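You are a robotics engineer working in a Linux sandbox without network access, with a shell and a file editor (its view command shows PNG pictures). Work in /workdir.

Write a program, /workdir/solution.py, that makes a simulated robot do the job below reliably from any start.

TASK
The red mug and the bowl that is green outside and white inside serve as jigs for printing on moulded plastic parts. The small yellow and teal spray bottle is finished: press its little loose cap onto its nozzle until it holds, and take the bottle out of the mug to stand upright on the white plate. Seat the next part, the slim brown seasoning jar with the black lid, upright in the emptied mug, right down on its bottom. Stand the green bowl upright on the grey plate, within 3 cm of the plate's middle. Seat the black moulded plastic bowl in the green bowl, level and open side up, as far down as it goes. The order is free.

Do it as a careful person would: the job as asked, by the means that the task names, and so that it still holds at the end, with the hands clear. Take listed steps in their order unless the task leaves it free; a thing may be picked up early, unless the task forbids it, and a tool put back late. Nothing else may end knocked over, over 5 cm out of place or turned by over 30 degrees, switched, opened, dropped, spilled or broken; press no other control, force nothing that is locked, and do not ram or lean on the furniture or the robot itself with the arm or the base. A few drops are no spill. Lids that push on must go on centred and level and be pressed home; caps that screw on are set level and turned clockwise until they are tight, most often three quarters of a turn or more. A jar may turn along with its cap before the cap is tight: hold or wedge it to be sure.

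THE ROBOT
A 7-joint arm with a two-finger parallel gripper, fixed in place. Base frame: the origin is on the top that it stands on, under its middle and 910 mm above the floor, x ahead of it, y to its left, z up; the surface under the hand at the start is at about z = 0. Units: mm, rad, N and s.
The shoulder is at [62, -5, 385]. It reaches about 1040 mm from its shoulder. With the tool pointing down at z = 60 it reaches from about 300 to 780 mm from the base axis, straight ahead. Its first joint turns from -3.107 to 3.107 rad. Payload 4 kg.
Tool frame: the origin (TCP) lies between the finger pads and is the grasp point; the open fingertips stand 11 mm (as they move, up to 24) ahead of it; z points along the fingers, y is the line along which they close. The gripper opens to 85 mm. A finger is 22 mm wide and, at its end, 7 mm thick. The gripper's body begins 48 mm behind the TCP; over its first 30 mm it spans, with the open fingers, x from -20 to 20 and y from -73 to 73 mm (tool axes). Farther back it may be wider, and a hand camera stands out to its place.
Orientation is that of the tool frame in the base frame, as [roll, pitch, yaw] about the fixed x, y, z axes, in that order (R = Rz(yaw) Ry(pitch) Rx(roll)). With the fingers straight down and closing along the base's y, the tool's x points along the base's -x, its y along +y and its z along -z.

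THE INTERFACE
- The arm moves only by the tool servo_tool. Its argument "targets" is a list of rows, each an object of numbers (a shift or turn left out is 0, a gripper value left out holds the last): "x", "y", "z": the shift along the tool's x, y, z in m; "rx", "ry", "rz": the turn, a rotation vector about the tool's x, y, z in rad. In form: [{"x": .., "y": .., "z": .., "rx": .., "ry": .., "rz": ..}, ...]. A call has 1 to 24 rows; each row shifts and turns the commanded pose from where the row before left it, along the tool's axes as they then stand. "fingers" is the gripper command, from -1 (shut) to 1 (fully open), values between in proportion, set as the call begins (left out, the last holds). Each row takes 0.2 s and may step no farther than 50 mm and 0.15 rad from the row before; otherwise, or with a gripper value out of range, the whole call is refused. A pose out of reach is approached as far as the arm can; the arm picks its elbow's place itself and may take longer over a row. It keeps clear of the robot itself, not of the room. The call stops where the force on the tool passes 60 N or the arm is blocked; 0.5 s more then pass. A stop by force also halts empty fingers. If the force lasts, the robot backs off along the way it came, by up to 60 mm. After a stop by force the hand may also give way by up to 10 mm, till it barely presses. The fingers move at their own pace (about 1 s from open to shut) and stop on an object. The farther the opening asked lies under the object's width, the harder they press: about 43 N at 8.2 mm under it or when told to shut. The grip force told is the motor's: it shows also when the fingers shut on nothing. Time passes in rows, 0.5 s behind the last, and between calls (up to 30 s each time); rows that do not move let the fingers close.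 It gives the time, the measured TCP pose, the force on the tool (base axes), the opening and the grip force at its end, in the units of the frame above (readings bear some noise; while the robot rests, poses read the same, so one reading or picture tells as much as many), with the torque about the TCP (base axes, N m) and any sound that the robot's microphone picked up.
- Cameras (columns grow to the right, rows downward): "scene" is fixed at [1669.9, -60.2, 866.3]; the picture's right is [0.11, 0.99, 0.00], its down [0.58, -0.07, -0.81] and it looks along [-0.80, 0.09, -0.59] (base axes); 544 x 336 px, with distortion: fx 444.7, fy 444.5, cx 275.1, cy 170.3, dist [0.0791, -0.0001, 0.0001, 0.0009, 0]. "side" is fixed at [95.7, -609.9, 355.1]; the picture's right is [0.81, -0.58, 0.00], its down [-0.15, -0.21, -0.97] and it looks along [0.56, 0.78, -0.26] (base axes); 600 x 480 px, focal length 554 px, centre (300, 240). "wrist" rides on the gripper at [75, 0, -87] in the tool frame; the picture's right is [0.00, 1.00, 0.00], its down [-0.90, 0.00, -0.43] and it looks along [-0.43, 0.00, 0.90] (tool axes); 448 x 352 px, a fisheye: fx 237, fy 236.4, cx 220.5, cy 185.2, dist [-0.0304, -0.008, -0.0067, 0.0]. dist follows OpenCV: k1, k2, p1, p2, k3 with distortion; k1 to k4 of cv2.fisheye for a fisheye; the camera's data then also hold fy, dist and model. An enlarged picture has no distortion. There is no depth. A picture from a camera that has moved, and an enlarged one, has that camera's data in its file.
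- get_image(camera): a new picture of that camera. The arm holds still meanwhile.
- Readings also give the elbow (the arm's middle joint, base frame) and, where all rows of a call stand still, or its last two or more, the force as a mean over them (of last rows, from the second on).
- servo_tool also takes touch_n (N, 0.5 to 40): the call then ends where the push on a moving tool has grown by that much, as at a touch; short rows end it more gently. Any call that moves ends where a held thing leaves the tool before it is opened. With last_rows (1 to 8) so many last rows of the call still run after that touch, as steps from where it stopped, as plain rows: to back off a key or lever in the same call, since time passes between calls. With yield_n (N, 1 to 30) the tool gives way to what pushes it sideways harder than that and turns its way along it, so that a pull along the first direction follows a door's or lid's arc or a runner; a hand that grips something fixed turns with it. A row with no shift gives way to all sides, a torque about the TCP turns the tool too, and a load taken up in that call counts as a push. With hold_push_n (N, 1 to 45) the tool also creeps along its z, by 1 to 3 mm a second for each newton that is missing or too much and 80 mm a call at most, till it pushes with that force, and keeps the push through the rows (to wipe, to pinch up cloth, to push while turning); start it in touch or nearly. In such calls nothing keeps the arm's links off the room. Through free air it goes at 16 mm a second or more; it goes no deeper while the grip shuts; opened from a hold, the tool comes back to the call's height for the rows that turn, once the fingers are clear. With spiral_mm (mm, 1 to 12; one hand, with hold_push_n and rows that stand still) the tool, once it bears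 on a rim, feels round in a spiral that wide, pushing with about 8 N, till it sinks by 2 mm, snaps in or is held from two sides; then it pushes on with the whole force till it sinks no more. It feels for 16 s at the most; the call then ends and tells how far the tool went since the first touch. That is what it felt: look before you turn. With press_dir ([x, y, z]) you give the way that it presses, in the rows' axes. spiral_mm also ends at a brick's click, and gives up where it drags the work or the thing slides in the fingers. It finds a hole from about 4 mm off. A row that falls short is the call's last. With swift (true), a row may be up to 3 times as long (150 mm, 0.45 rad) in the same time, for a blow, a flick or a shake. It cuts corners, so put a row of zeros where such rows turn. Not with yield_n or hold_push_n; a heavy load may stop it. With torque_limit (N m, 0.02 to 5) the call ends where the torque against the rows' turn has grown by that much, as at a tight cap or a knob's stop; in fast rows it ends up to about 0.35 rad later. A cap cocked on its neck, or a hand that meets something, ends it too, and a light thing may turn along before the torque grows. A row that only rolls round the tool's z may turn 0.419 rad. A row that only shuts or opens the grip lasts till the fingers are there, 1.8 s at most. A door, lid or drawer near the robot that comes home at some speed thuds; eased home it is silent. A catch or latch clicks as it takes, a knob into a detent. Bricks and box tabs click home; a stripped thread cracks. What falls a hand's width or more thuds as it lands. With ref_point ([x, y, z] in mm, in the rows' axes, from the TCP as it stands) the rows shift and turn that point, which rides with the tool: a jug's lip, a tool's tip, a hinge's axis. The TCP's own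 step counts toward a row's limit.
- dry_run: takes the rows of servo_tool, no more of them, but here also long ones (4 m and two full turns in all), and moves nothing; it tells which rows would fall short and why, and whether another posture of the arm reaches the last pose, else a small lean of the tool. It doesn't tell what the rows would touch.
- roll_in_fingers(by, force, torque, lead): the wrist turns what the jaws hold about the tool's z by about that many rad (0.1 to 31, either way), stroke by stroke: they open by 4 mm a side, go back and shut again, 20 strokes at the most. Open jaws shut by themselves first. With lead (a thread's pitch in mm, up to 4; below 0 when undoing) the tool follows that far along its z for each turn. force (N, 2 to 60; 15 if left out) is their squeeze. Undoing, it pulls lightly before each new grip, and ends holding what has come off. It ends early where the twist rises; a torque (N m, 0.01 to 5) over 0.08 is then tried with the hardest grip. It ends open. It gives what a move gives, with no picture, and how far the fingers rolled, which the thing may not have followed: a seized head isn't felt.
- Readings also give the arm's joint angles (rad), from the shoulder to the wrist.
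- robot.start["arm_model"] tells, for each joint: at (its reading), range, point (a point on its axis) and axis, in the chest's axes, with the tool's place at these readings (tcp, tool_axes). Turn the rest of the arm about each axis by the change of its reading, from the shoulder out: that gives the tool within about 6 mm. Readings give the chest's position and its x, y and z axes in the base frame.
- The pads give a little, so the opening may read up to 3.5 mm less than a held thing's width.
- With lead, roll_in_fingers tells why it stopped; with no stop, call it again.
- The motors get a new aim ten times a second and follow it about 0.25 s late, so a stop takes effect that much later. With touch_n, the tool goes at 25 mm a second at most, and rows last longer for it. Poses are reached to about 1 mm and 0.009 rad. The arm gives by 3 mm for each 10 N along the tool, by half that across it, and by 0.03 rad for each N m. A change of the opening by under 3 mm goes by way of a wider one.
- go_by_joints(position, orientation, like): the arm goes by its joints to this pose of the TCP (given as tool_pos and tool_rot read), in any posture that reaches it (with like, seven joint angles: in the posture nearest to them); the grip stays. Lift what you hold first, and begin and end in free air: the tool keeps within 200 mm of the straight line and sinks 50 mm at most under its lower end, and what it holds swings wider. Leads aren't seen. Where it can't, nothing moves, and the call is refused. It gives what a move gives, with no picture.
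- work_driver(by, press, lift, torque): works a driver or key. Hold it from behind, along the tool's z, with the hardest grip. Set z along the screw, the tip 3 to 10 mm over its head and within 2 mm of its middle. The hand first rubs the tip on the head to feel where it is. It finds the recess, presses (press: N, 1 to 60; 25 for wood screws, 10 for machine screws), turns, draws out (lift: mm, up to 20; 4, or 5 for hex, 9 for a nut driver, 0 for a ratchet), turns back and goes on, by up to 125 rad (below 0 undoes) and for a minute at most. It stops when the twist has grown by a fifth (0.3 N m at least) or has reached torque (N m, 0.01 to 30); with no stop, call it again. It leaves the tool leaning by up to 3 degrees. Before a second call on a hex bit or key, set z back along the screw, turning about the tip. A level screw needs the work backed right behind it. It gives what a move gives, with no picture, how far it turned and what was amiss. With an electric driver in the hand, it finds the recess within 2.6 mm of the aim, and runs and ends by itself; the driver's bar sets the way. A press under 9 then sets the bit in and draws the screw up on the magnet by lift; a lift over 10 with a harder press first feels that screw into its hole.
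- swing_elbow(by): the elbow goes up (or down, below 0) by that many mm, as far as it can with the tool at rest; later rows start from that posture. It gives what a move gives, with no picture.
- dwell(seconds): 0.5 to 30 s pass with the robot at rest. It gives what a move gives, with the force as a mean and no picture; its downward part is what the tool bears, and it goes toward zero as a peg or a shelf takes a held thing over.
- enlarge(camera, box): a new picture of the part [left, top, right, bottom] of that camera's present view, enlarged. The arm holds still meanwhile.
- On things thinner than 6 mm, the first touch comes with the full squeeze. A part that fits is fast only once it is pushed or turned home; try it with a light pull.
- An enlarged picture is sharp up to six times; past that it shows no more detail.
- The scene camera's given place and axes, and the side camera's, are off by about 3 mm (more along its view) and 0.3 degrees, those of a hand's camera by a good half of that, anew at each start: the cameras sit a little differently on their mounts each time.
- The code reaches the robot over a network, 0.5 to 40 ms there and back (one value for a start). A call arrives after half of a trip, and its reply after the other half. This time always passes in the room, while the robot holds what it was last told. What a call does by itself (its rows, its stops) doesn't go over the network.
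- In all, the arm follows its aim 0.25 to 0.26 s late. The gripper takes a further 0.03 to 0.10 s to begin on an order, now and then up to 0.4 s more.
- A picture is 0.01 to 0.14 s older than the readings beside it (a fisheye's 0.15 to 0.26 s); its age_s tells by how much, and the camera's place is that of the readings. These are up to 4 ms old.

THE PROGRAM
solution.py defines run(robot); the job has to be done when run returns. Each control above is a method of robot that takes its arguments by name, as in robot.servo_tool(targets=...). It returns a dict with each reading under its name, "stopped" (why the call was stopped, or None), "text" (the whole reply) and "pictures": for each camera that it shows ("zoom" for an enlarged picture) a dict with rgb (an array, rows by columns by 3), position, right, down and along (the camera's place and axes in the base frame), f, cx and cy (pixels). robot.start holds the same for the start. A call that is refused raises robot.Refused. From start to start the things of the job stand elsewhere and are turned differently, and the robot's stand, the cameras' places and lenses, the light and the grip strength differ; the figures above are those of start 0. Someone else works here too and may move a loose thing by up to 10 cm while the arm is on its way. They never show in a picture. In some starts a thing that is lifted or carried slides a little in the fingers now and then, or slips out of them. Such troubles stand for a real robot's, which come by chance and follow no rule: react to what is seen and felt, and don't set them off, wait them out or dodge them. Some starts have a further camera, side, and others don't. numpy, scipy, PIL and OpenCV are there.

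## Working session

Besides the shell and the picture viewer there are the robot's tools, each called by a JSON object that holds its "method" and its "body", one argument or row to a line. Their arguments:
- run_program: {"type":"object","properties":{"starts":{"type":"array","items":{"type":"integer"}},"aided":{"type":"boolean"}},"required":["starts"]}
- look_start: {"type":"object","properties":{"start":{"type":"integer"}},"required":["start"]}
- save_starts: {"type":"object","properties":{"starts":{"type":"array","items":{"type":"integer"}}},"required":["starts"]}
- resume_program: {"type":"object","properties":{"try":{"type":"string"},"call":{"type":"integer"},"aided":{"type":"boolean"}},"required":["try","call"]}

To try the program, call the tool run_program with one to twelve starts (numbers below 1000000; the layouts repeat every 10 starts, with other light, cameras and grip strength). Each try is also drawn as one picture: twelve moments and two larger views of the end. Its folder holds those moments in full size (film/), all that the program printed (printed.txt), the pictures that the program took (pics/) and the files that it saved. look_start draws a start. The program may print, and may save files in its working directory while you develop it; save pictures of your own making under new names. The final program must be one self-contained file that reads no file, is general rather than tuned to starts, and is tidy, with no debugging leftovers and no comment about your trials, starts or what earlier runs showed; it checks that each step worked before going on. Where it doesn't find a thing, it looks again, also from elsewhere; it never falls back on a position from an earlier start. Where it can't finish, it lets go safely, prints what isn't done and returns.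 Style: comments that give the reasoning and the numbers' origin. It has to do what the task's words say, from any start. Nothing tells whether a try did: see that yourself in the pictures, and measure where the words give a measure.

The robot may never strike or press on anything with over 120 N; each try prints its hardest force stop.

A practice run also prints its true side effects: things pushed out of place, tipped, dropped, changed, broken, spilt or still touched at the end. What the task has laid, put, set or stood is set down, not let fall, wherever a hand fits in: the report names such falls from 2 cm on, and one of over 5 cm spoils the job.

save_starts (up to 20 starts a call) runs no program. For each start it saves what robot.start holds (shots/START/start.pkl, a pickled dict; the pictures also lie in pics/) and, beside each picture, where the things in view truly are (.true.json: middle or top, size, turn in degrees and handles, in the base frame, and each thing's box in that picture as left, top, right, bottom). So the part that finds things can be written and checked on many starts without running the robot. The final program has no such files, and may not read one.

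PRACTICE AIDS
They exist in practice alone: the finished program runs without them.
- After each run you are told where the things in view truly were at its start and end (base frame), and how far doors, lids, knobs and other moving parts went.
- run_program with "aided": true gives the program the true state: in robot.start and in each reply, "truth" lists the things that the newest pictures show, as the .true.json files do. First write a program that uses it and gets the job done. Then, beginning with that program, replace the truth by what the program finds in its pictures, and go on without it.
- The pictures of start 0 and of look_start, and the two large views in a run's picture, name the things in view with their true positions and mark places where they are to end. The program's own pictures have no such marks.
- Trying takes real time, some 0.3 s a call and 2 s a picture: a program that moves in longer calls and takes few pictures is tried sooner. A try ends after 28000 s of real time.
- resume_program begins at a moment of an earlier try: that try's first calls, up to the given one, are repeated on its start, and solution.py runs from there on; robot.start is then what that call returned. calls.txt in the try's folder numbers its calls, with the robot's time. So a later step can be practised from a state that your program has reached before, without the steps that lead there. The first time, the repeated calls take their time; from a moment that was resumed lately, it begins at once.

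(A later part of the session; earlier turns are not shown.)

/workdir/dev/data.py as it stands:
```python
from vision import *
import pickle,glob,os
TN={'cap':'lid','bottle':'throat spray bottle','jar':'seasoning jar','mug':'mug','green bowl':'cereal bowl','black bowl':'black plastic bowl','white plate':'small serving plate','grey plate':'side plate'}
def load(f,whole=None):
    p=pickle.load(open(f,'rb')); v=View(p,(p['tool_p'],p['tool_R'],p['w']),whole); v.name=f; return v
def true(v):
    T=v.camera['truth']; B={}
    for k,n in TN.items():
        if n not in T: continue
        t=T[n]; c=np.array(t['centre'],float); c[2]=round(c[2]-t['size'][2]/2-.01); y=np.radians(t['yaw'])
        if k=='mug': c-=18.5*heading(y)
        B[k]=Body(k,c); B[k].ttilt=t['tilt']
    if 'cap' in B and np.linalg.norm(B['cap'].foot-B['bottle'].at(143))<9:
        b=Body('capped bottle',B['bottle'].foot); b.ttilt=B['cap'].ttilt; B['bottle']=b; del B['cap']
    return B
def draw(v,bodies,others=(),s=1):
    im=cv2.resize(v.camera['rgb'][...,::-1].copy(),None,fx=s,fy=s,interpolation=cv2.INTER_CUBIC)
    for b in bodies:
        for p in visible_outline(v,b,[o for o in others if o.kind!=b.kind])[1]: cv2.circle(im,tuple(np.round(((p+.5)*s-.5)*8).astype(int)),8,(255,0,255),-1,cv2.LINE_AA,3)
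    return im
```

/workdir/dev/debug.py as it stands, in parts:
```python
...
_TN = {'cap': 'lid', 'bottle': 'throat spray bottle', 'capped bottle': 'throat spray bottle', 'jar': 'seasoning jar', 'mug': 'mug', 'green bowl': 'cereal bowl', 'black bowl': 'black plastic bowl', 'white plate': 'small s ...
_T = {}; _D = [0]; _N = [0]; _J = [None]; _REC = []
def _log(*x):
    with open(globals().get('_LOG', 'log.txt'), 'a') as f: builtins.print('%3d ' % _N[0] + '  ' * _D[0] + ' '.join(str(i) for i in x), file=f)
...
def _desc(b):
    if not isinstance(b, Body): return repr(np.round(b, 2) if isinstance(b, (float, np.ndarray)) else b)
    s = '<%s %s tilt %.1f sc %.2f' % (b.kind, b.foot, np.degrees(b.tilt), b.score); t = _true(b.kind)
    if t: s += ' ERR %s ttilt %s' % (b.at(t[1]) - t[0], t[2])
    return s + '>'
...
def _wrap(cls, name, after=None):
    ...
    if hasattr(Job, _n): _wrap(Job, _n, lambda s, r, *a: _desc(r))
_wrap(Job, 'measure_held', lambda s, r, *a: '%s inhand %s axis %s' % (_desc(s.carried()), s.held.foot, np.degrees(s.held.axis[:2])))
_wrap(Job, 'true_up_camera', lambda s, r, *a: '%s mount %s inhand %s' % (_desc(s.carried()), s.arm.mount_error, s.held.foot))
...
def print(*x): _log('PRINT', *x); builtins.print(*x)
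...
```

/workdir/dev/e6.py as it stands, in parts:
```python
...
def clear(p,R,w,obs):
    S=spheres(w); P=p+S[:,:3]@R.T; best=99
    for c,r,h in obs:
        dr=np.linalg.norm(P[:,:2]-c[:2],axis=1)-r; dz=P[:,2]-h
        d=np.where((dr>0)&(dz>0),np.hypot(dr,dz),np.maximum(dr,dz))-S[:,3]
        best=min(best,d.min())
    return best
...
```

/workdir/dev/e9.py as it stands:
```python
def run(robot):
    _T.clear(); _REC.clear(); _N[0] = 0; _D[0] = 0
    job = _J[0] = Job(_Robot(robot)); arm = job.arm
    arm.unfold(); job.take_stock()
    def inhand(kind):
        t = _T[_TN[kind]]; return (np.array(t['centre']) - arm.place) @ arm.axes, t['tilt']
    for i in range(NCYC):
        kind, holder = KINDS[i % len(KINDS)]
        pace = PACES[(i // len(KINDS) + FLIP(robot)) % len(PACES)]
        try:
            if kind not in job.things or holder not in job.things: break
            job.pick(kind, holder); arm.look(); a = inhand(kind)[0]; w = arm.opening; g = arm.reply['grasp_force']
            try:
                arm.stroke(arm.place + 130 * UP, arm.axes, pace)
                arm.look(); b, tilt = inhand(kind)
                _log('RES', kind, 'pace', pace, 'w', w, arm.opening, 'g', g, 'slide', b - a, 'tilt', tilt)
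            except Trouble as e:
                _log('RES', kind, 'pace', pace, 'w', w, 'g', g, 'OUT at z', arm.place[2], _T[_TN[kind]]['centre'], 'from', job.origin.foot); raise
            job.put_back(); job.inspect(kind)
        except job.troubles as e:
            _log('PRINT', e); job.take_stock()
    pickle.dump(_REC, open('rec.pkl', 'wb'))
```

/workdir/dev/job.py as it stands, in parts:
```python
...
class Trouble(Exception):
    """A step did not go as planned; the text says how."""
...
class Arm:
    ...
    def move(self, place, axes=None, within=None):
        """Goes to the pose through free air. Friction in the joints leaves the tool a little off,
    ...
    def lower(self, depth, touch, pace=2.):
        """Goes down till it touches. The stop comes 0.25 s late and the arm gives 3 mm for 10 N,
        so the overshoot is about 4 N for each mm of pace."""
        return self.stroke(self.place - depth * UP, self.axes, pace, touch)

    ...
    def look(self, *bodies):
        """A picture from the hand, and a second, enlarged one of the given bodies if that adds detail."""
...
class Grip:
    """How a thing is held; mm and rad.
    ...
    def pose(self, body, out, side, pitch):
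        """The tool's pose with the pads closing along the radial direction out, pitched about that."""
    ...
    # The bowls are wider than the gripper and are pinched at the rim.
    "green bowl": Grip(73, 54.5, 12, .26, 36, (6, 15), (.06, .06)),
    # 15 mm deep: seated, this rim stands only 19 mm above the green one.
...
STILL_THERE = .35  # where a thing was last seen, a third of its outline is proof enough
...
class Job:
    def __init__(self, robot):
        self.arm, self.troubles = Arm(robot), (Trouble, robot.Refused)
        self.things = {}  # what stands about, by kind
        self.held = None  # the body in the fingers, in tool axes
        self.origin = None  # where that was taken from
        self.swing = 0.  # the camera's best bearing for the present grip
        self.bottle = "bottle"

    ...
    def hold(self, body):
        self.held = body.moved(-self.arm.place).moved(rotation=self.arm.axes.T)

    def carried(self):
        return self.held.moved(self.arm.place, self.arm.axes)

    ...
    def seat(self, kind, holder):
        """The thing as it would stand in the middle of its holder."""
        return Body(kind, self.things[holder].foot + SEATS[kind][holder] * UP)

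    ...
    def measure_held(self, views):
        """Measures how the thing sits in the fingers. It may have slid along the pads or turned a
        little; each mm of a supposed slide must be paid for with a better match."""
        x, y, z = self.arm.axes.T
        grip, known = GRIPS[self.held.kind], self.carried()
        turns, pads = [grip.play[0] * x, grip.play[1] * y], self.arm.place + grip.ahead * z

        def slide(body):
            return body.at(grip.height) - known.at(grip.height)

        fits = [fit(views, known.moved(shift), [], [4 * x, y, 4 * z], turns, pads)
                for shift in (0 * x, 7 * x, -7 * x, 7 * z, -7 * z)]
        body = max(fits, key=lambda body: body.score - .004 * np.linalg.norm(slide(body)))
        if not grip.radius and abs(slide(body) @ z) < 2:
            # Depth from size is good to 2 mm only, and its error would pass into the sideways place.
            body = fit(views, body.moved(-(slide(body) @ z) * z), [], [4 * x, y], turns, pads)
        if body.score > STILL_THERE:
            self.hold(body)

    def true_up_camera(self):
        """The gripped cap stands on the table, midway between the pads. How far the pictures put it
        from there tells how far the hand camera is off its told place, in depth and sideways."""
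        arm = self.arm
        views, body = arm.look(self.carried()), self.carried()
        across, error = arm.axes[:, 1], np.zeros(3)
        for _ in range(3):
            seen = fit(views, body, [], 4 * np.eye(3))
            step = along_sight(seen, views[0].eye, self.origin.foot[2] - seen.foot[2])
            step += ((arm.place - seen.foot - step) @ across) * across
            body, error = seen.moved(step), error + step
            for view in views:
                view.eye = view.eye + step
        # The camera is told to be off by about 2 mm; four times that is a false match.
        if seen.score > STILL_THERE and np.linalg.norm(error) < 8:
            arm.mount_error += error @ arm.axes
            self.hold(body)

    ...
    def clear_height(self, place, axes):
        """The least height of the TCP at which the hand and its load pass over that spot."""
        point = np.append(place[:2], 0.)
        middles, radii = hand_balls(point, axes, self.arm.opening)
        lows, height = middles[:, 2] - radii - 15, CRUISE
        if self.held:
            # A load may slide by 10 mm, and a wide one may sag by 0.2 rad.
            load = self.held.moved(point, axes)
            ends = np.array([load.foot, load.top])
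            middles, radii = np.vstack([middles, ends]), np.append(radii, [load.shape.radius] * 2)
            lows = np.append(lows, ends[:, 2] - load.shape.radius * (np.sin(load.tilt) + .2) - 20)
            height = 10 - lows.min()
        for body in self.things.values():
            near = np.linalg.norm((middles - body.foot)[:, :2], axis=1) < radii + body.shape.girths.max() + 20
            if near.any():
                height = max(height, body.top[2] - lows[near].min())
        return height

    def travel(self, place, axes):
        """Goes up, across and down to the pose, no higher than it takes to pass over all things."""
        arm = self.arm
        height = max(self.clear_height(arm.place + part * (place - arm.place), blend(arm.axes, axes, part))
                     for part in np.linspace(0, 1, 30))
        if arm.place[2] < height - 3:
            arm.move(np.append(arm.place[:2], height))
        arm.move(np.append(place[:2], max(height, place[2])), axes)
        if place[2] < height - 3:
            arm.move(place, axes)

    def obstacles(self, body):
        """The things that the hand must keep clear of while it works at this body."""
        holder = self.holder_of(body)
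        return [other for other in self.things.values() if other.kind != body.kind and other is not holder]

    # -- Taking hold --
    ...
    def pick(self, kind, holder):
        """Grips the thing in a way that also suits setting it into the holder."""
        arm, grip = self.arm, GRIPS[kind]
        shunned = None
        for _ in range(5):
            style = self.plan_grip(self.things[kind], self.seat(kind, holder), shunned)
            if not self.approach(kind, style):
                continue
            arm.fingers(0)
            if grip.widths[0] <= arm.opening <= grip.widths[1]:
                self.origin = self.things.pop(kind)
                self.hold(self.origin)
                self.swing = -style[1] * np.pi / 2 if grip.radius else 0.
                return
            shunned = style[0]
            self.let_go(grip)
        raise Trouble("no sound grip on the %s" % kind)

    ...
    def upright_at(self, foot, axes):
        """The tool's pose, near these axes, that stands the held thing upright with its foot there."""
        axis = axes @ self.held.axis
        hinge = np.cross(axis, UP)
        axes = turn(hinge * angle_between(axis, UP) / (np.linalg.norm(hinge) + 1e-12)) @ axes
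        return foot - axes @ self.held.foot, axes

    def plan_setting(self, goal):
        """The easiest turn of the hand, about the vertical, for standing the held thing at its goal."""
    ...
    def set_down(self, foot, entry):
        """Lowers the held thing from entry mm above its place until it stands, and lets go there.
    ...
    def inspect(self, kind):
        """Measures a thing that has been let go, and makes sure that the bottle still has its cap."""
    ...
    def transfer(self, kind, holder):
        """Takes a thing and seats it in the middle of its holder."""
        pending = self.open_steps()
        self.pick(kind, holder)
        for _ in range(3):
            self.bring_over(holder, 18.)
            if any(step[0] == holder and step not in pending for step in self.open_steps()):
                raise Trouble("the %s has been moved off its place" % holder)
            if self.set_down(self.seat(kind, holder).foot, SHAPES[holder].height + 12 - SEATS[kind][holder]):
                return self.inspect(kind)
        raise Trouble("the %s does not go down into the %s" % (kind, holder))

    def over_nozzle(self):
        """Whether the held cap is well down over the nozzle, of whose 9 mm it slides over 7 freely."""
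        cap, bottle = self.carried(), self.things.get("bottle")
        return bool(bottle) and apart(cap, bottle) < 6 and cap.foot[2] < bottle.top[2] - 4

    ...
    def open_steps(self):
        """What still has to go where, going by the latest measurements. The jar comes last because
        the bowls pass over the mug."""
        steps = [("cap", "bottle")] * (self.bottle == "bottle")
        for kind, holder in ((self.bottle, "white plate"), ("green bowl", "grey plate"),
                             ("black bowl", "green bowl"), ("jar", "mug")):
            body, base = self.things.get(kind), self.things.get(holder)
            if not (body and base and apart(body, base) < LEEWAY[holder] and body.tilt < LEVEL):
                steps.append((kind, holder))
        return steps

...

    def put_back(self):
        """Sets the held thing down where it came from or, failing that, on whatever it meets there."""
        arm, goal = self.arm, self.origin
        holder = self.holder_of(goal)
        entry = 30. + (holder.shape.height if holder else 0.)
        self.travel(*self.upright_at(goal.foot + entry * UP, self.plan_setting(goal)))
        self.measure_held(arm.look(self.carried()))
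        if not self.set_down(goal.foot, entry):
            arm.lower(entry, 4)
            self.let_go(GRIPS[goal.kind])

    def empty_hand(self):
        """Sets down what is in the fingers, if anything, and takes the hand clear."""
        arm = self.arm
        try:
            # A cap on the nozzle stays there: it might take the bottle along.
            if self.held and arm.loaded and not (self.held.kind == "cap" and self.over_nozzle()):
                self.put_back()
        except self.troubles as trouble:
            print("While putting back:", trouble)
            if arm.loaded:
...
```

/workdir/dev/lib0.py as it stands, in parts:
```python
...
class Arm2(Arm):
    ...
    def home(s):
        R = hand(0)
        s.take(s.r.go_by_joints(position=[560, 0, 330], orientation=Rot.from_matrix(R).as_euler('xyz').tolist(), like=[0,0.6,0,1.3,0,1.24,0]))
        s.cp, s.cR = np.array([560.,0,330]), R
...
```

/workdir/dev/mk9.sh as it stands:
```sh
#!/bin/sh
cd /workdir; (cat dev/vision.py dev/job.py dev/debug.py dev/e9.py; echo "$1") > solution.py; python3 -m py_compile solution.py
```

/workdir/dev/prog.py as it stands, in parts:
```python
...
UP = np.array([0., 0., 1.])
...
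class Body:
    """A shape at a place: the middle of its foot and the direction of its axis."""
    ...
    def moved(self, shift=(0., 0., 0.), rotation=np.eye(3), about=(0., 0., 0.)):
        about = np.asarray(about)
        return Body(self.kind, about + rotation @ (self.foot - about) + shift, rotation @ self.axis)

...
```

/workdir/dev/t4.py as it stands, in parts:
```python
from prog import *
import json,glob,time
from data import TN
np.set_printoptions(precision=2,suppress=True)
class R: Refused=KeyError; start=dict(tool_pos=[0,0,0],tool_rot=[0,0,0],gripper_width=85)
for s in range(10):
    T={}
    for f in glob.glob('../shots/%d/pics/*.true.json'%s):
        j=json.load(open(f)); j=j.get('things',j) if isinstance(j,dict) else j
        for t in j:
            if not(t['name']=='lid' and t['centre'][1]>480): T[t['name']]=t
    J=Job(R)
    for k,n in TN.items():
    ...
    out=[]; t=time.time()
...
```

```bash
cd /workdir; cd dev; sed -i 's/^for s in range(10):/import sys,prog\nif len(sys.argv)>1: GRIPS["green bowl"].__dict__.update(radius=69.5,height=48,ahead=8,lean=.32,opening=38)\nORD=[0,1,4,2,3] if len(sys.argv)>1 else range(5)\nfor s in range(10):/; s/for k,h in ((\(.*\))):$/for k,h in [((\1))[i] for i in ORD]:/' t4.py; python3 t4.py | cut -d'|' -f3-; echo; python3 t4.py j | cut -d'|' -f3-
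```

```text
 green s-1 p0.0 190/140 c0/4 | black s-1 p0.0 200/140 c0/4 | jar s1 p0.0 280/260 c0/0 2.6s
 green s-1 p0.0 190/140 c0/4 | black s-1 p0.0 190/140 c1/4 | jar s1 p0.0 290/270 c0/0 1.9s
 green s-1 p0.0 190/150 c0/11 | black s-1 p0.0 180/150 c2/5 | jar s1 p0.0 290/270 c0/0 2.0s
 green s-1 p0.0 190/130 c0/4 | black s1 p0.0 230/220 c3/4 | jar s1 p0.0 290/260 c0/0 2.8s
 green s-1 p0.0 190/140 c0/4 | black s-1 p0.0 200/140 c1/4 | jar s1 p0.0 290/270 c0/0 3.0s
 green s-1 p0.0 190/140 c0/4 | black s-1 p0.0 210/140 c2/4 | jar s1 p0.0 300/270 c0/0 3.1s
 green s-1 p0.2 190/140 c0/4 | black s-1 p0.0 150/150 c5/5 | jar s1 p0.0 300/270 c0/0 3.5s
 green s-1 p0.0 190/140 c0/4 | black s-1 p0.0 180/140 c2/4 | jar s1 p0.0 300/270 c0/0 3.5s
 green s-1 p0.0 190/140 c0/4 | black s-1 p0.0 200/140 c1/4 | jar s1 p0.0 290/270 c0/0 3.3s
 green s-1 p0.0 200/150 c3/11 | black s-1 p0.0 180/150 c2/5 | jar s1 p0.0 290/270 c0/0 3.4s

 jar s1 p0.0 280/260 c0/0 | green s-1 p0.0 190/140 c0/4 | black s-1 p0.0 200/140 c0/4 3.5s
 jar s1 p0.0 290/270 c0/0 | green s-1 p0.0 190/140 c0/4 | black s-1 p0.0 200/140 c1/4 3.4s
 jar s1 p0.0 290/270 c0/0 | green s-1 p0.0 190/140 c0/4 | black s-1 p0.0 200/150 c0/5 4.2s
 jar s1 p0.0 290/260 c0/0 | green s-1 p0.0 190/130 c0/4 | black s-1 p0.0 200/130 c0/4 3.7s
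 jar s1 p0.0 290/270 c0/0 | green s-1 p0.0 190/140 c0/4 | black s-1 p0.0 200/140 c1/4 4.0s
 jar s1 p0.0 300/270 c0/0 | green s-1 p0.0 190/140 c0/4 | black s-1 p0.0 200/140 c1/4 3.2s
 jar s1 p0.0 300/270 c0/0 | green s-1 p0.0 200/140 c3/4 | black s-1 p0.0 200/150 c0/5 2.9s
 jar s1 p0.0 300/270 c0/0 | green s-1 p0.0 190/140 c0/4 | black s-1 p0.0 200/140 c1/4 3.2s
 jar s1 p0.0 290/270 c0/0 | green s-1 p0.0 190/140 c0/4 | black s-1 p0.0 200/140 c1/4 3.4s
 jar s1 p0.0 290/270 c0/0 | green s-1 p0.0 200/140 c3/4 | black s-1 p0.0 200/150 c0/5 3.3s
```

```bash
cd /workdir; python3 - <<'E'
p='dev/job.py'; s=open(p).read()
def rep(a,b):
    global s
    assert s.count(a)==1,(s.count(a),a); s=s.replace(a,b)
rep('''        if body.score > STILL_THERE:
            self.hold(body)

''','''        if body.score < STILL_THERE:
            raise Trouble("the %s has slipped round in the fingers" % body.kind)
        self.hold(body)

''')
rep('''        self.origin = None  # where that was taken from
''','''        self.origin = None  # the tool's pose where that was gripped
''')
rep('''        across, error = arm.axes[:, 1], np.zeros(3)
''','''        level, across, error = body.foot[2], arm.axes[:, 1], np.zeros(3)
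''')
rep("self.origin.foot[2] - seen.foot[2])","level - seen.foot[2])")
rep('''                self.origin = self.things.pop(kind)
                self.hold(self.origin)
''','''                self.origin = arm.place, arm.axes
                self.hold(self.things.pop(kind))
''')
rep('''    def travel(self, place, axes):
        """Goes up, across and down to the pose, no higher than it takes to pass over all things."""
        arm = self.arm
''','''    def rise(self, place, axes):
        """Goes up to the height that passes over all things on the way to the pose, and gives it."""
        arm = self.arm
''')
rep('''            arm.move(np.append(arm.place[:2], height))
        arm.move(np.append(place[:2], max(height, place[2])), axes)
        if place[2] < height - 3:
            arm.move(place, axes)
''','''            arm.move(np.append(arm.place[:2], height))
        return height

    def travel(self, place, axes):
        """Goes up, across and down to the pose."""
        height = self.rise(place, axes)
        self.arm.move(np.append(place[:2], max(height, place[2])), axes)
        if place[2] < height - 3:
            self.arm.move(place, axes)
''')
rep('''        pending = self.open_steps()
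        self.pick(kind, holder)
''','''        pending = self.open_steps()
        self.pick(kind, holder)
        # Only what has come up straight is taken across the other things.
        goal = self.seat(kind, holder)
        self.rise(*self.upright_at(goal.foot, self.plan_setting(goal)))
        self.measure_held(self.arm.look(self.carried()))
''')
rep('''        """What still has to go where, going by the latest measurements. The jar comes last because
        the bowls pass over the mug."""''','''        """What still has to go where, going by the latest measurements. The jar, which tips easily,
        is safe in the mug before the bowls are handled beside its place."""''')
rep('''((self.bottle, "white plate"), ("green bowl", "grey plate"),
                             ("black bowl", "green bowl"), ("jar", "mug")):''','''((self.bottle, "white plate"), ("jar", "mug"),
                             ("green bowl", "grey plate"), ("black bowl", "green bowl")):''')
a=s.index('    def put_back('); b=s.index('        if self.held:\n            self.let_go')
s=s[:a]+'''    def put_back(self):
        """Lowers the held thing till it meets something: where it came from or, failing that, here."""
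        arm, (place, axes) = self.arm, self.origin
        # It may hang lower than was measured, a bowl that has swung down by as much as its radius.
        self.hold(self.carried().moved(-self.held.shape.radius * UP))
        try:
            if np.linalg.norm((arm.place - place)[:2]) > 8:
                self.travel(np.append(place[:2], self.clear_height(place, axes)), axes)
        except self.troubles as trouble:
            print("On the way back:", trouble)
        if arm.loaded:
            arm.lower(arm.place[2] - place[2] + 20, 4, 3.)

    def empty_hand(self):
        """Sets down what is in the fingers, if anything, and takes the hand clear."""
        arm = self.arm
        # A cap on the nozzle stays there: it might take the bottle along.
        if self.held and arm.loaded and not (self.held.kind == "cap" and self.over_nozzle()):
            self.put_back()
'''+s[b:]
rep('''Grip(73, 54.5, 12, .26, 36, (6, 15), (.06, .06))''','''Grip(69.5, 48, 8, .32, 38, (6, 18), (.06, .06))''')
open(p,'w').write(s)
p='dev/debug.py'; s=open(p).read()
rep('''_wrap(Job, 'measure_held', lambda s, r, *a: '%s inhand %s axis %s' % (_desc(s.carried()), s.held.foot, np.degrees(s.held.axis[:2])))''',
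'''_hold = Job.hold
def _h(s, b): s.hs = b.score; _hold(s, b)
Job.hold = _h
_wrap(Job, 'measure_held', lambda s, r, *a: '%s hs %.2f inhand %s axis %s' % (_desc(s.carried()), s.hs, s.held.foot, np.degrees(s.held.axis[:2])))''')
open(p,'w').write(s)
p='dev/e9.py'; s=open(p).read()
s=s.replace("job.origin.foot","job.origin[0]").replace("job.put_back(); job.inspect(kind)","""job.measure_held(arm.look(job.carried())); b = Body(kind, np.append(home[kind][:2], 0))
            job.travel(*job.upright_at(b.foot + 30 * UP, arm.axes)); job.set_down(b.foot, 30.); job.inspect(kind)""").replace("    def inhand","    home = {k: b.foot for k, b in job.things.items()}\n    def inhand")
open(p,'w').write(s)
E
dev/mk9.sh 'NCYC=9; KINDS=[("green bowl","grey plate")]; PACES=[35]; FLIP=lambda r:0'
```

```text
(no output)
```

{"method": "run_program", "body": {
  "starts": [74,75,63,77,72,82],
  "aided": true
}}

```text
start 74: the program ran to its end; ended at 349 s after 307 calls; force stops 0; side effects: cereal bowl was dropped, not set down; cereal bowl was let fall 7 cm into its place; picture: runs/017_start74/film.png
truly, at the start (base frame, mm): throat spray bottle middle [630.0, -20.0, 83.0], turned 0.0 degrees; small serving plate middle [452.0, -18.0, 13.0], turned -180.0 degrees; seasoning jar middle [500.0, 175.0, 63.0], turned -167.0 degrees; mug middle [630.0, -38.0, 48.0], turned -90.0 degrees; cereal bowl middle [800.0, 200.0, 34.0], turned 0.0 degrees; side plate middle [790.0, 10.0, 10.0], turned 0.0 degrees; black plastic bowl middle [662.0, 307.0, 30.0], turned 0.0 degrees; seasoning jar flip lid middle [500.0, 175.0, 130.0], turned to -0.0 degrees (shut 0.0, open 150.0); lid middle [620.0, 100.0, 16.0], turned 0.0 degrees; bag of shredded cheese middle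 [444.0, 438.0, 54.0]; crumpled clear bag middle [578.0, 437.0, 41.0]; salt canister spout middle [830.0, 329.0, 137.0], turned to -0.0 degrees (shut 0.0, open 60.0); spinach leaf middle [290.0, 313.0, 8.0], turned 90.0 degrees; clear salad tub middle [260.0, 317.0, 43.0], turned 95.0 degrees; spinach leaf middle [228.0, 246.0, 9.0], turned 21.0 degrees
truly, at the end (base frame, mm): throat spray bottle middle [630.0, -20.0, 83.0], turned 0.0 degrees; small serving plate middle [452.0, -18.0, 13.0], turned -180.0 degrees; seasoning jar middle [500.0, 175.0, 63.0], turned -167.0 degrees; mug middle [630.0, -38.0, 48.0], turned -90.0 degrees; cereal bowl middle [699.0, 167.0, 34.0], turned -42.0 degrees; side plate middle [790.0, 10.0, 10.0], turned 0.0 degrees; black plastic bowl middle [634.0, 349.0, 30.0], turned -9.0 degrees; seasoning jar flip lid middle [500.0, 175.0, 130.0], turned to -0.0 degrees (shut 0.0, open 150.0); lid middle [603.0, 69.0, 16.0], turned 6.0 degrees; salt canister spout middle [830.0, 329.0, 137.0], turned to -0.0 degrees (shut 0.0, open 60.0)
truly, parts that move: seasoning jar flip lid turns from 0 (shut) to 150 (open) degrees: -0 at the start, -0 to -0 on the way, -0 at the end; salt canister spout turns from 0 (shut) to 60 (open) degrees: -0 at the start, -0 to -0 on the way, -0 at the end; egg carton lid turns from 0 (shut) to 165 (open) degrees: 6.9 at the start, 6.9 to 6.9 on the way, 6.9 at the end

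start 75: the program ran to its end; ended at 336 s after 313 calls; force stops 0; side effects: none; picture: runs/017_start75/film.png
truly, at the start (base frame, mm): throat spray bottle middle [680.0, -20.0, 83.0], turned 0.0 degrees; small serving plate middle [409.0, 10.0, 13.0], turned 73.0 degrees; seasoning jar middle [503.0, 263.0, 63.0], turned -59.0 degrees; mug middle [680.0, -38.0, 48.0], turned -90.0 degrees; cereal bowl middle [850.0, 200.0, 34.0], turned 0.0 degrees; side plate middle [840.0, 10.0, 10.0], turned 0.0 degrees; black plastic bowl middle [712.0, 307.0, 30.0], turned 0.0 degrees
truly, at the end (base frame, mm): throat spray bottle middle [680.0, -20.0, 83.0], turned 0.0 degrees; small serving plate middle [409.0, 10.0, 13.0], turned 73.0 degrees; seasoning jar middle [503.0, 263.0, 63.0], turned -59.0 degrees; mug middle [680.0, -38.0, 48.0], turned -90.0 degrees; cereal bowl middle [854.0, 200.0, 34.0], turned -1.0 degrees; side plate middle [840.0, 10.0, 10.0], turned 0.0 degrees; black plastic bowl middle [699.0, 323.0, 30.0], turned -3.0 degrees; lid middle [670.0, 100.0, 16.0], turned 0.0 degrees; salt canister spout middle [880.0, 329.0, 137.0], turned to -0.0 degrees (shut 0.0, open 60.0); salt canister middle [880.0, 350.0, 69.0], turned 0.0 degrees; egg middle [768.0, 410.0, 33.0], turned 1.0 degrees; seasoning jar flip lid middle [503.0, 263.0, 130.0], turned to -0.0 degrees (shut 0.0, open 150.0); crumpled clear bag middle [628.0, 437.0, 41.0]; spinach leaf middle [1065.0, 268.0, 65.0], turned -166.0 degrees; spinach leaf middle [1053.0, 307.0, 63.0], turned 174.0 degrees; spinach leaf middle [1056.0, 314.0, 69.0], turned 170.0 degrees
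truly, parts that move: seasoning jar flip lid turns from 0 (shut) to 150 (open) degrees: -0 at the start, -0 to -0 on the way, -0 at the end; salt canister spout turns from 0 (shut) to 60 (open) degrees: -0 at the start, -0 to -0 on the way, -0 at the end; egg carton lid turns from 0 (shut) to 165 (open) degrees: 6.9 at the start, 6.9 to 6.9 on the way, 6.9 at the end

start 63: the program ran to its end; ended at 331 s after 315 calls; force stops 0; side effects: none; picture: runs/017_start63/film.png
truly, at the start (base frame, mm): throat spray bottle middle [680.0, -70.0, 83.0], turned 0.0 degrees; small serving plate middle [475.0, -20.0, 13.0], turned -91.0 degrees; seasoning jar middle [542.0, 189.0, 63.0], turned -143.0 degrees; mug middle [680.0, -88.0, 48.0], turned -90.0 degrees; cereal bowl middle [850.0, 150.0, 34.0], turned 0.0 degrees; side plate middle [849.0, -79.0, 10.0], turned 90.0 degrees; black plastic bowl middle [712.0, 257.0, 30.0], turned 0.0 degrees; clear salad tub middle [310.0, 267.0, 43.0], turned 95.0 degrees; spinach leaf middle [278.0, 196.0, 9.0], turned 21.0 degrees; spinach leaf middle [340.0, 263.0, 8.0], turned 90.0 degrees; spinach leaf middle [288.0, 348.0, 9.0], turned 160.0 degrees; seasoning jar flip lid middle [542.0, 189.0, 130.0], turned to -0.0 degrees (shut 0.0, open 150.0); short pepper oil bottle middle [319.0, 556.0, 126.0], turned 50.0 degrees; bag of shredded cheese middle [494.0, 388.0, 54.0]; tall pepper oil bottle middle [304.0, 636.0, 173.0], turned 50.0 degrees
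truly, at the end (base frame, mm): throat spray bottle middle [680.0, -70.0, 83.0], turned 0.0 degrees; small serving plate middle [475.0, -20.0, 13.0], turned -91.0 degrees; seasoning jar middle [542.0, 189.0, 63.0], turned -143.0 degrees; mug middle [680.0, -88.0, 48.0], turned -90.0 degrees; cereal bowl middle [854.0, 149.0, 34.0], turned -2.0 degrees; side plate middle [849.0, -79.0, 10.0], turned 90.0 degrees; black plastic bowl middle [712.0, 257.0, 30.0], turned 0.0 degrees; lid middle [670.0, 50.0, 16.0], turned 0.0 degrees; salt canister spout middle [880.0, 279.0, 137.0], turned to -0.0 degrees (shut 0.0, open 60.0); salt canister middle [880.0, 300.0, 69.0], turned 0.0 degrees; seasoning jar flip lid middle [542.0, 189.0, 130.0], turned to -0.0 degrees (shut 0.0, open 150.0); egg middle [768.0, 360.0, 33.0], turned 1.0 degrees; crumpled clear bag middle [628.0, 387.0, 41.0]; egg middle [762.0, 428.0, 35.0], turned 1.0 degrees; spinach leaf middle [1058.0, 217.0, 63.0], turned -163.0 degrees; spinach leaf middle [1065.0, 218.0, 65.0], turned -166.0 degrees
truly, parts that move: seasoning jar flip lid turns from 0 (shut) to 150 (open) degrees: -0 at the start, -0 to -0 on the way, -0 at the end; salt canister spout turns from 0 (shut) to 60 (open) degrees: -0 at the start, -0 to -0 on the way, -0 at the end

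start 77: the program ran to its end; ended at 328 s after 300 calls; force stops 0; side effects: none; picture: runs/017_start77/film.png
truly, at the start (base frame, mm): throat spray bottle middle [680.0, -20.0, 83.0], turned 0.0 degrees; small serving plate middle [442.0, 39.0, 13.0], turned 92.0 degrees; seasoning jar middle [536.0, 235.0, 63.0], turned -150.0 degrees; mug middle [680.0, -38.0, 48.0], turned -90.0 degrees; cereal bowl middle [850.0, 200.0, 34.0], turned 0.0 degrees; side plate middle [840.0, 10.0, 10.0], turned 0.0 degrees; black plastic bowl middle [712.0, 307.0, 30.0], turned 0.0 degrees; clear salad tub middle [310.0, 317.0, 43.0], turned 95.0 degrees; seasoning jar flip lid middle [536.0, 235.0, 130.0], turned to -0.0 degrees (shut 0.0, open 150.0); short pepper oil bottle middle [319.0, 606.0, 126.0], turned 50.0 degrees; spinach leaf middle [288.0, 398.0, 9.0], turned 160.0 degrees; spinach leaf middle [340.0, 313.0, 8.0], turned 90.0 degrees; spinach leaf middle [278.0, 246.0, 9.0], turned 21.0 degrees; bag of shredded cheese middle [494.0, 438.0, 54.0]; tall pepper oil bottle middle [304.0, 686.0, 173.0], turned 50.0 degrees
truly, at the end (base frame, mm): throat spray bottle middle [680.0, -20.0, 83.0], turned 0.0 degrees; small serving plate middle [442.0, 39.0, 13.0], turned 92.0 degrees; seasoning jar middle [536.0, 235.0, 63.0], turned -150.0 degrees; mug middle [680.0, -38.0, 48.0], turned -90.0 degrees; cereal bowl middle [856.0, 200.0, 34.0], turned -1.0 degrees; side plate middle [840.0, 10.0, 10.0], turned 0.0 degrees; black plastic bowl middle [687.0, 336.0, 30.0], turned -29.0 degrees; salt canister spout middle [880.0, 329.0, 137.0], turned to -0.0 degrees (shut 0.0, open 60.0); lid middle [648.0, 66.0, 16.0], turned 0.0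 degrees; salt canister middle [880.0, 350.0, 69.0], turned 0.0 degrees; seasoning jar flip lid middle [536.0, 235.0, 130.0], turned to -0.0 degrees (shut 0.0, open 150.0); egg middle [768.0, 410.0, 33.0], turned 1.0 degrees; crumpled clear bag middle [628.0, 437.0, 41.0]; spinach leaf middle [1065.0, 268.0, 65.0], turned -166.0 degrees; spinach leaf middle [1053.0, 307.0, 63.0], turned 174.0 degrees; spinach leaf middle [1056.0, 314.0, 69.0], turned 170.0 degrees
truly, parts that move: seasoning jar flip lid turns from 0 (shut) to 150 (open) degrees: -0 at the start, -0 to -0 on the way, -0 at the end; salt canister spout turns from 0 (shut) to 60 (open) degrees: -0 at the start, -0 to -0 on the way, -0 at the end; egg carton lid turns from 0 (shut) to 165 (open) degrees: 6.9 at the start, 6.9 to 6.9 on the way, 6.9 at the end

start 72: the program ran to its end; ended at 365 s after 332 calls; force stops 0; side effects: none; picture: runs/017_start72/film.png
truly, at the start (base frame, mm): throat spray bottle middle [730.0, -20.0, 83.0], turned 0.0 degrees; small serving plate middle [335.0, -17.0, 13.0], turned -172.0 degrees; seasoning jar middle [604.0, 231.0, 63.0], turned -104.0 degrees; mug middle [730.0, -38.0, 48.0], turned -90.0 degrees; cereal bowl middle [900.0, 200.0, 34.0], turned 0.0 degrees; side plate middle [890.0, 10.0, 10.0], turned 0.0 degrees; black plastic bowl middle [762.0, 307.0, 30.0], turned 0.0 degrees; seasoning jar flip lid middle [604.0, 231.0, 130.0], turned to -0.0 degrees (shut 0.0, open 150.0); lid middle [720.0, 100.0, 16.0], turned 0.0 degrees; spinach leaf middle [328.0, 246.0, 9.0], turned 21.0 degrees; clear salad tub middle [360.0, 317.0, 43.0], turned 95.0 degrees; spinach leaf middle [390.0, 313.0, 8.0], turned 90.0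 degrees
truly, at the end (base frame, mm): throat spray bottle middle [730.0, -20.0, 83.0], turned 0.0 degrees; small serving plate middle [335.0, -17.0, 13.0], turned -172.0 degrees; seasoning jar middle [604.0, 231.0, 63.0], turned -104.0 degrees; mug middle [730.0, -38.0, 48.0], turned -90.0 degrees; cereal bowl middle [901.0, 204.0, 34.0], turned 0.0 degrees; side plate middle [890.0, 10.0, 10.0], turned 0.0 degrees; black plastic bowl middle [762.0, 307.0, 30.0], turned 0.0 degrees; lid middle [720.0, 100.0, 16.0], turned 0.0 degrees; salt canister spout middle [930.0, 329.0, 137.0], turned to -0.0 degrees (shut 0.0, open 60.0); salt canister middle [930.0, 350.0, 69.0], turned 0.0 degrees; seasoning jar flip lid middle [604.0, 231.0, 130.0], turned to -0.0 degrees (shut 0.0, open 150.0); egg middle [818.0, 410.0, 33.0], turned 1.0 degrees; crumpled clear bag middle [678.0, 437.0, 41.0]; spinach leaf middle [1108.0, 267.0, 63.0], turned -163.0 degrees; spinach leaf middle [1115.0, 268.0, 65.0], turned -166.0 degrees; spinach leaf middle [1103.0, 307.0, 63.0], turned 174.0 degrees
truly, parts that move: seasoning jar flip lid turns from 0 (shut) to 150 (open) degrees: -0 at the start, -0 to -0 on the way, -0 at the end; salt canister spout turns from 0 (shut) to 60 (open) degrees: -0 at the start, -0 to -0 on the way, -0 at the end

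start 82: the program ran to its end; ended at 360 s after 324 calls; force stops 0; side effects: none; picture: runs/017_start82/film.png
truly, at the start (base frame, mm): throat spray bottle middle [730.0, -20.0, 83.0], turned 0.0 degrees; small serving plate middle [335.0, -17.0, 13.0], turned -172.0 degrees; seasoning jar middle [604.0, 231.0, 63.0], turned -104.0 degrees; mug middle [730.0, -38.0, 48.0], turned -90.0 degrees; cereal bowl middle [900.0, 200.0, 34.0], turned 0.0 degrees; side plate middle [890.0, 10.0, 10.0], turned 0.0 degrees; black plastic bowl middle [762.0, 307.0, 30.0], turned 0.0 degrees; seasoning jar flip lid middle [604.0, 231.0, 130.0], turned to -0.0 degrees (shut 0.0, open 150.0); lid middle [720.0, 100.0, 16.0], turned 0.0 degrees
truly, at the end (base frame, mm): throat spray bottle middle [730.0, -20.0, 83.0], turned 0.0 degrees; small serving plate middle [335.0, -17.0, 13.0], turned -172.0 degrees; seasoning jar middle [604.0, 231.0, 63.0], turned -104.0 degrees; mug middle [730.0, -38.0, 48.0], turned -90.0 degrees; cereal bowl middle [839.0, 197.0, 34.0], turned -7.0 degrees; side plate middle [890.0, 10.0, 10.0], turned 0.0 degrees; black plastic bowl middle [751.0, 328.0, 30.0], turned 0.0 degrees; seasoning jar flip lid middle [604.0, 231.0, 130.0], turned to -0.0 degrees (shut 0.0, open 150.0); lid middle [720.0, 100.0, 16.0], turned 0.0 degrees; spinach leaf middle [328.0, 246.0, 9.0], turned 21.0 degrees; clear salad tub middle [360.0, 317.0, 43.0], turned 95.0 degrees; spinach leaf middle [390.0, 313.0, 8.0], turned 90.0 degrees
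truly, parts that move: seasoning jar flip lid turns from 0 (shut) to 150 (open) degrees: -0 at the start, -0 to -0 on the way, -0 at the end; salt canister spout turns from 0 (shut) to 60 (open) degrees: -0 at the start, -0 to -0 on the way, -0 at the end; egg carton lid turns from 0 (shut) to 165 (open) degrees: 6.9 at the start, 6.9 to 6.9 on the way, 6.9 at the end
```

```bash
cd /workdir; for d in runs/017*; do echo == $d; grep "RES\|PRINT\|MOVED" $d/log.txt | grep -v "left the fing" | sed 's/  */ /g; s/ bowl//; s/RES green pace 35//; s/\.0//g' | cut -c1-100; done; grep -ho "hs [0-9.]*" runs/017*/log.txt | sort | uniq -c | head -5
```

```text
== runs/017_start63
 26  w 10.6 10.6 g 34.7 slide [ 0.5 -0. 0.1] tilt 1
 60  w 10.8 10.8 g 34.5 slide [0.5 0.1 0.1] tilt 2
 96  w 11 11 g 34.7 slide [-0.5 -0.8 0. ] tilt 2
129  w 10.6 10.3 g 35 slide [0.3 0.6 3.3] tilt 0
163  w 10.3 9.7 g 34.7 slide [-0.4 0.3 5.6] tilt 0
197  w 10.8 10.8 g 34.6 slide [0. 0.7 0.2] tilt 1
230  w 10.4 10.4 g 34.7 slide [-0.9 -0.7 -0.4] tilt 1
264  w 10.3 10.1 g 35 slide [-0. 0.3 3.1] tilt 1
300  w 10.7 10.7 g 34.6 slide [ 0.3 0.7 -0.3] tilt 2
== runs/017_start72
 28  w 10.4 10.4 g 32.7 slide [0.3 0.3 1.3] tilt 2
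 49 !!! MOVED cereal [902, 202, 34] [879, 182, 34] 0
 72  w 10.7 10.7 g 32.9 slide [-0.5 -0.3 1.1] tilt 2
107  w 10.8 10.8 g 33.3 slide [ 0.1 -1.1 0.6] tilt 2
142  w 10.7 10.7 g 32.3 slide [-0.1 -0.1 1.3] tilt 2
178  w 10.7 10.7 g 33.2 slide [-0. -0.6 0.2] tilt 1
212  w 10.9 10.9 g 33.1 slide [-0.3 0.4 0.7] tilt 2
245  w 11.2 10.1 g 32.5 slide [-0.1 1.2 5.4] tilt 1
282  w 10.4 10.4 g 33.1 slide [ 0.1 -0.4 0.3] tilt 1
318  w 10.4 10.4 g 33 slide [0.2 0.4 0.2] tilt 1
== runs/017_start74
 26  w 10.5 10.5 g 38.4 slide [0.1 0.3 0. ] tilt 1
 61  w 10.4 10.4 g 38.3 slide [ 0.6 -0.2 0.1] tilt 1
 95  w 10.4 10.4 g 38.3 slide [ 0.5 -0.3 0.2] tilt 1
130 !!! MOVED black plastic [662, 307, 30] [659, 314, 30] 0
130  w 11.2 g 38.8 OUT at z 184.9 [680, 175, 48] from [732.1 190.2 56.5]
131 !!! MOVED cereal [680, 175, 48] [717, 189, 37] 5
131 !!! MOVED black plastic [659, 314, 30] [652, 335, 30] 0
132 !!! MOVED cereal [717, 189, 37] [714, 189, 34] 0
158  w 11.9 11.9 g 39.5 slide [-0.4 -0. 0.2] tilt 1
194  w 11 11 g 38.7 slide [-0.2 0.5 0.4] tilt 1
231  w 11.3 23.2 g 38.8 slide [ -1.7 -48.4 47.3] tilt 46
233 PRINT the green has slipped round in the fingers
237 !!! MOVED cereal [770, 195, 48] [741, 190, 34] 0
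265  w 11 11 g 38.7 slide [-0.4 0.1 0.5] tilt 1
298 !!! MOVED black plastic [652, 335, 30] [634, 349, 30] 0
298 !!! MOVED lid [620, 100, 16] [603, 69, 16] 0
298  w 11 g 38.7 OUT at z 187.1 [704, 173, 39] from [733.1 189.6 56.5]
299 !!! MOVED cereal [704, 173, 39] [699, 167, 34] 0
== runs/017_start75
 26  w 10.7 10.7 g 41.9 slide [-0.2 0. -0.6] tilt 1
 59  w 10.2 10.2 g 41.8 slide [0.1 0.6 0.1] tilt 2
 96  w 10.7 10.7 g 41.4 slide [ 0.1 -0.3 -0.5] tilt 2
129  w 10.4 10.4 g 41.6 slide [-0.3 -0.1 -0.4] tilt 1
163  w 10.6 23.8 g 42.3 slide [ 0. -58.1 51. ] tilt 53
165 PRINT the green has slipped round in the fingers
167 !!! MOVED cereal [818, 191, 53] [812, 190, 48] 43
169 !!! MOVED cereal [811, 190, 48] [780, 186, 38] 7
169 !!! MOVED black plastic [712, 307, 30] [699, 323, 30] 0
170 !!! MOVED cereal [780, 186, 38] [781, 182, 34] 0
197  w 12.1 10.9 g 41.6 slide [-0.4 0.1 1.6] tilt 2
230  w 11 11 g 41.9 slide [ 0.2 -0.6 -0.2] tilt 2
264  w 11.3 10.9 g 41.5 slide [ 0.5 -1. -0.6] tilt 1
299  w 11 11 g 42.3 slide [ 1.1 -0.7 0.5] tilt 2
== runs/017_start77
 26  w 10.4 10.9 g 28.4 slide [ 0. -0.1 0.6] tilt 2
 59  w 11.2 11.2 g 29.1 slide [-0.5 -0.3 0.2] tilt 1
 90 !!! MOVED black plastic [712, 307, 30] [692, 326, 31] 1
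 90 !!! MOVED lid [670, 100, 16] [667, 97, 16] 0
 90  w 10.5 g 28.4 OUT at z 187.3 [718, 174, 50] from [783.7 189.4 56.2]
 91 !!! MOVED cereal [718, 174, 50] [745, 191, 34] 0
 91 !!! MOVED black plastic [692, 326, 31] [687, 336, 30] 0
120  w 12.2 12.2 g 29.1 slide [ 0.5 -0.7 0.3] tilt 1
153  w 11.8 11.8 g 28.6 slide [ 0.1 -0.2 0.5] tilt 1
189  w 11.7 11.7 g 29.1 slide [-0.7 -0.9 0.4] tilt 2
226  w 10.7 9.7 g 28.7 slide [0.3 1.8 4.9] tilt 1
258 !!! MOVED lid [665, 95, 16] [648, 66, 16] 0
258  w 10.1 g 29.2 OUT at z 185.4 [740, 181, 34] from [783.9 192. 56.2]
286  w 10.6 10.6 g 29 slide [ 0.7 -0.4 0.3] tilt 2
== runs/017_start82
 12 !!! MOVED cereal [900, 200, 34] [844, 175, 34] 0
 13 !!! MOVED cereal [844, 175, 34] [834, 170, 34] 0
 35  w 10.3 10.3 g 32.8 slide [-0.6 0.7 0.4] tilt 1
 68  w 10.7 10.7 g 32.5 slide [ 0.6 -0.6 0. ] tilt 1
101  w 10.6 10.6 g 32.7 slide [ 0. 0.6 -0.3] tilt 1
137  w 10.6 10.6 g 32.5 slide [0.1 0.6 0.3] tilt 2
174  w 11.1 11 g 32.9 slide [ 0.8 -1. -0.2] tilt 2
208  w 11.4 11.4 g 32.3 slide [ 0.3 -0.3 0.2] tilt 2
243  w 11.1 11.1 g 32.8 slide [ 0.8 -0.1 -0.1] tilt 2
277  w 11.2 11.2 g 32.4 slide [ 0.2 -0.5 0.1] tilt 1
311  w 10.8 23.5 g 33 slide [ 3.5 -54.6 43.2] tilt 50
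313 PRINT the green has slipped round in the fingers
315 !!! MOVED cereal [873, 201, 50] [870, 202, 48] 46
317 !!! MOVED cereal [869, 202, 48] [839, 195, 36] 2
317 !!! MOVED black plastic [762, 307, 30] [751, 328, 30] 0
      2 hs 0.88
      4 hs 0.89
     10 hs 0.90
     13 hs 0.91
      5 hs 0.92
```

```bash
cd /workdir
sed -i 's/Grip(69.5, 48, 8, .32, 38, (6, 18), (.06, .06))/Grip(73, 54.5, 12, .26, 36, (6, 15), (.06, .06))/' dev/job.py
python3 - <<'E'
p='dev/e9.py'; s=open(p).read()
s=s.replace("b = Body(kind, np.append(home[kind][:2], 0))","b = Body(kind, home[kind]); en = 100. if 'bottle' in kind else 30.")
s=s.replace("b.foot + 30 * UP","b.foot + en * UP").replace("job.set_down(b.foot, 30.)","job.set_down(b.foot, en)")
s=s.replace("if kind not in job.things or holder not in job.things: break","if kind not in job.things or holder not in job.things: _log('PRINT missing', kind, _T[_TN[kind]]); continue")
s=s.replace("'from', job.origin[0]","'tilt', _T[_TN[kind]]['tilt'], 'from', job.origin[0]")
open(p,'w').write(s)
E
dev/mk9.sh 'NCYC=15; KINDS=[("jar","white plate"),("cap","bottle"),("bottle","white plate")]; PACES=[35]; FLIP=lambda r:0'
```

```text
(no output)
```

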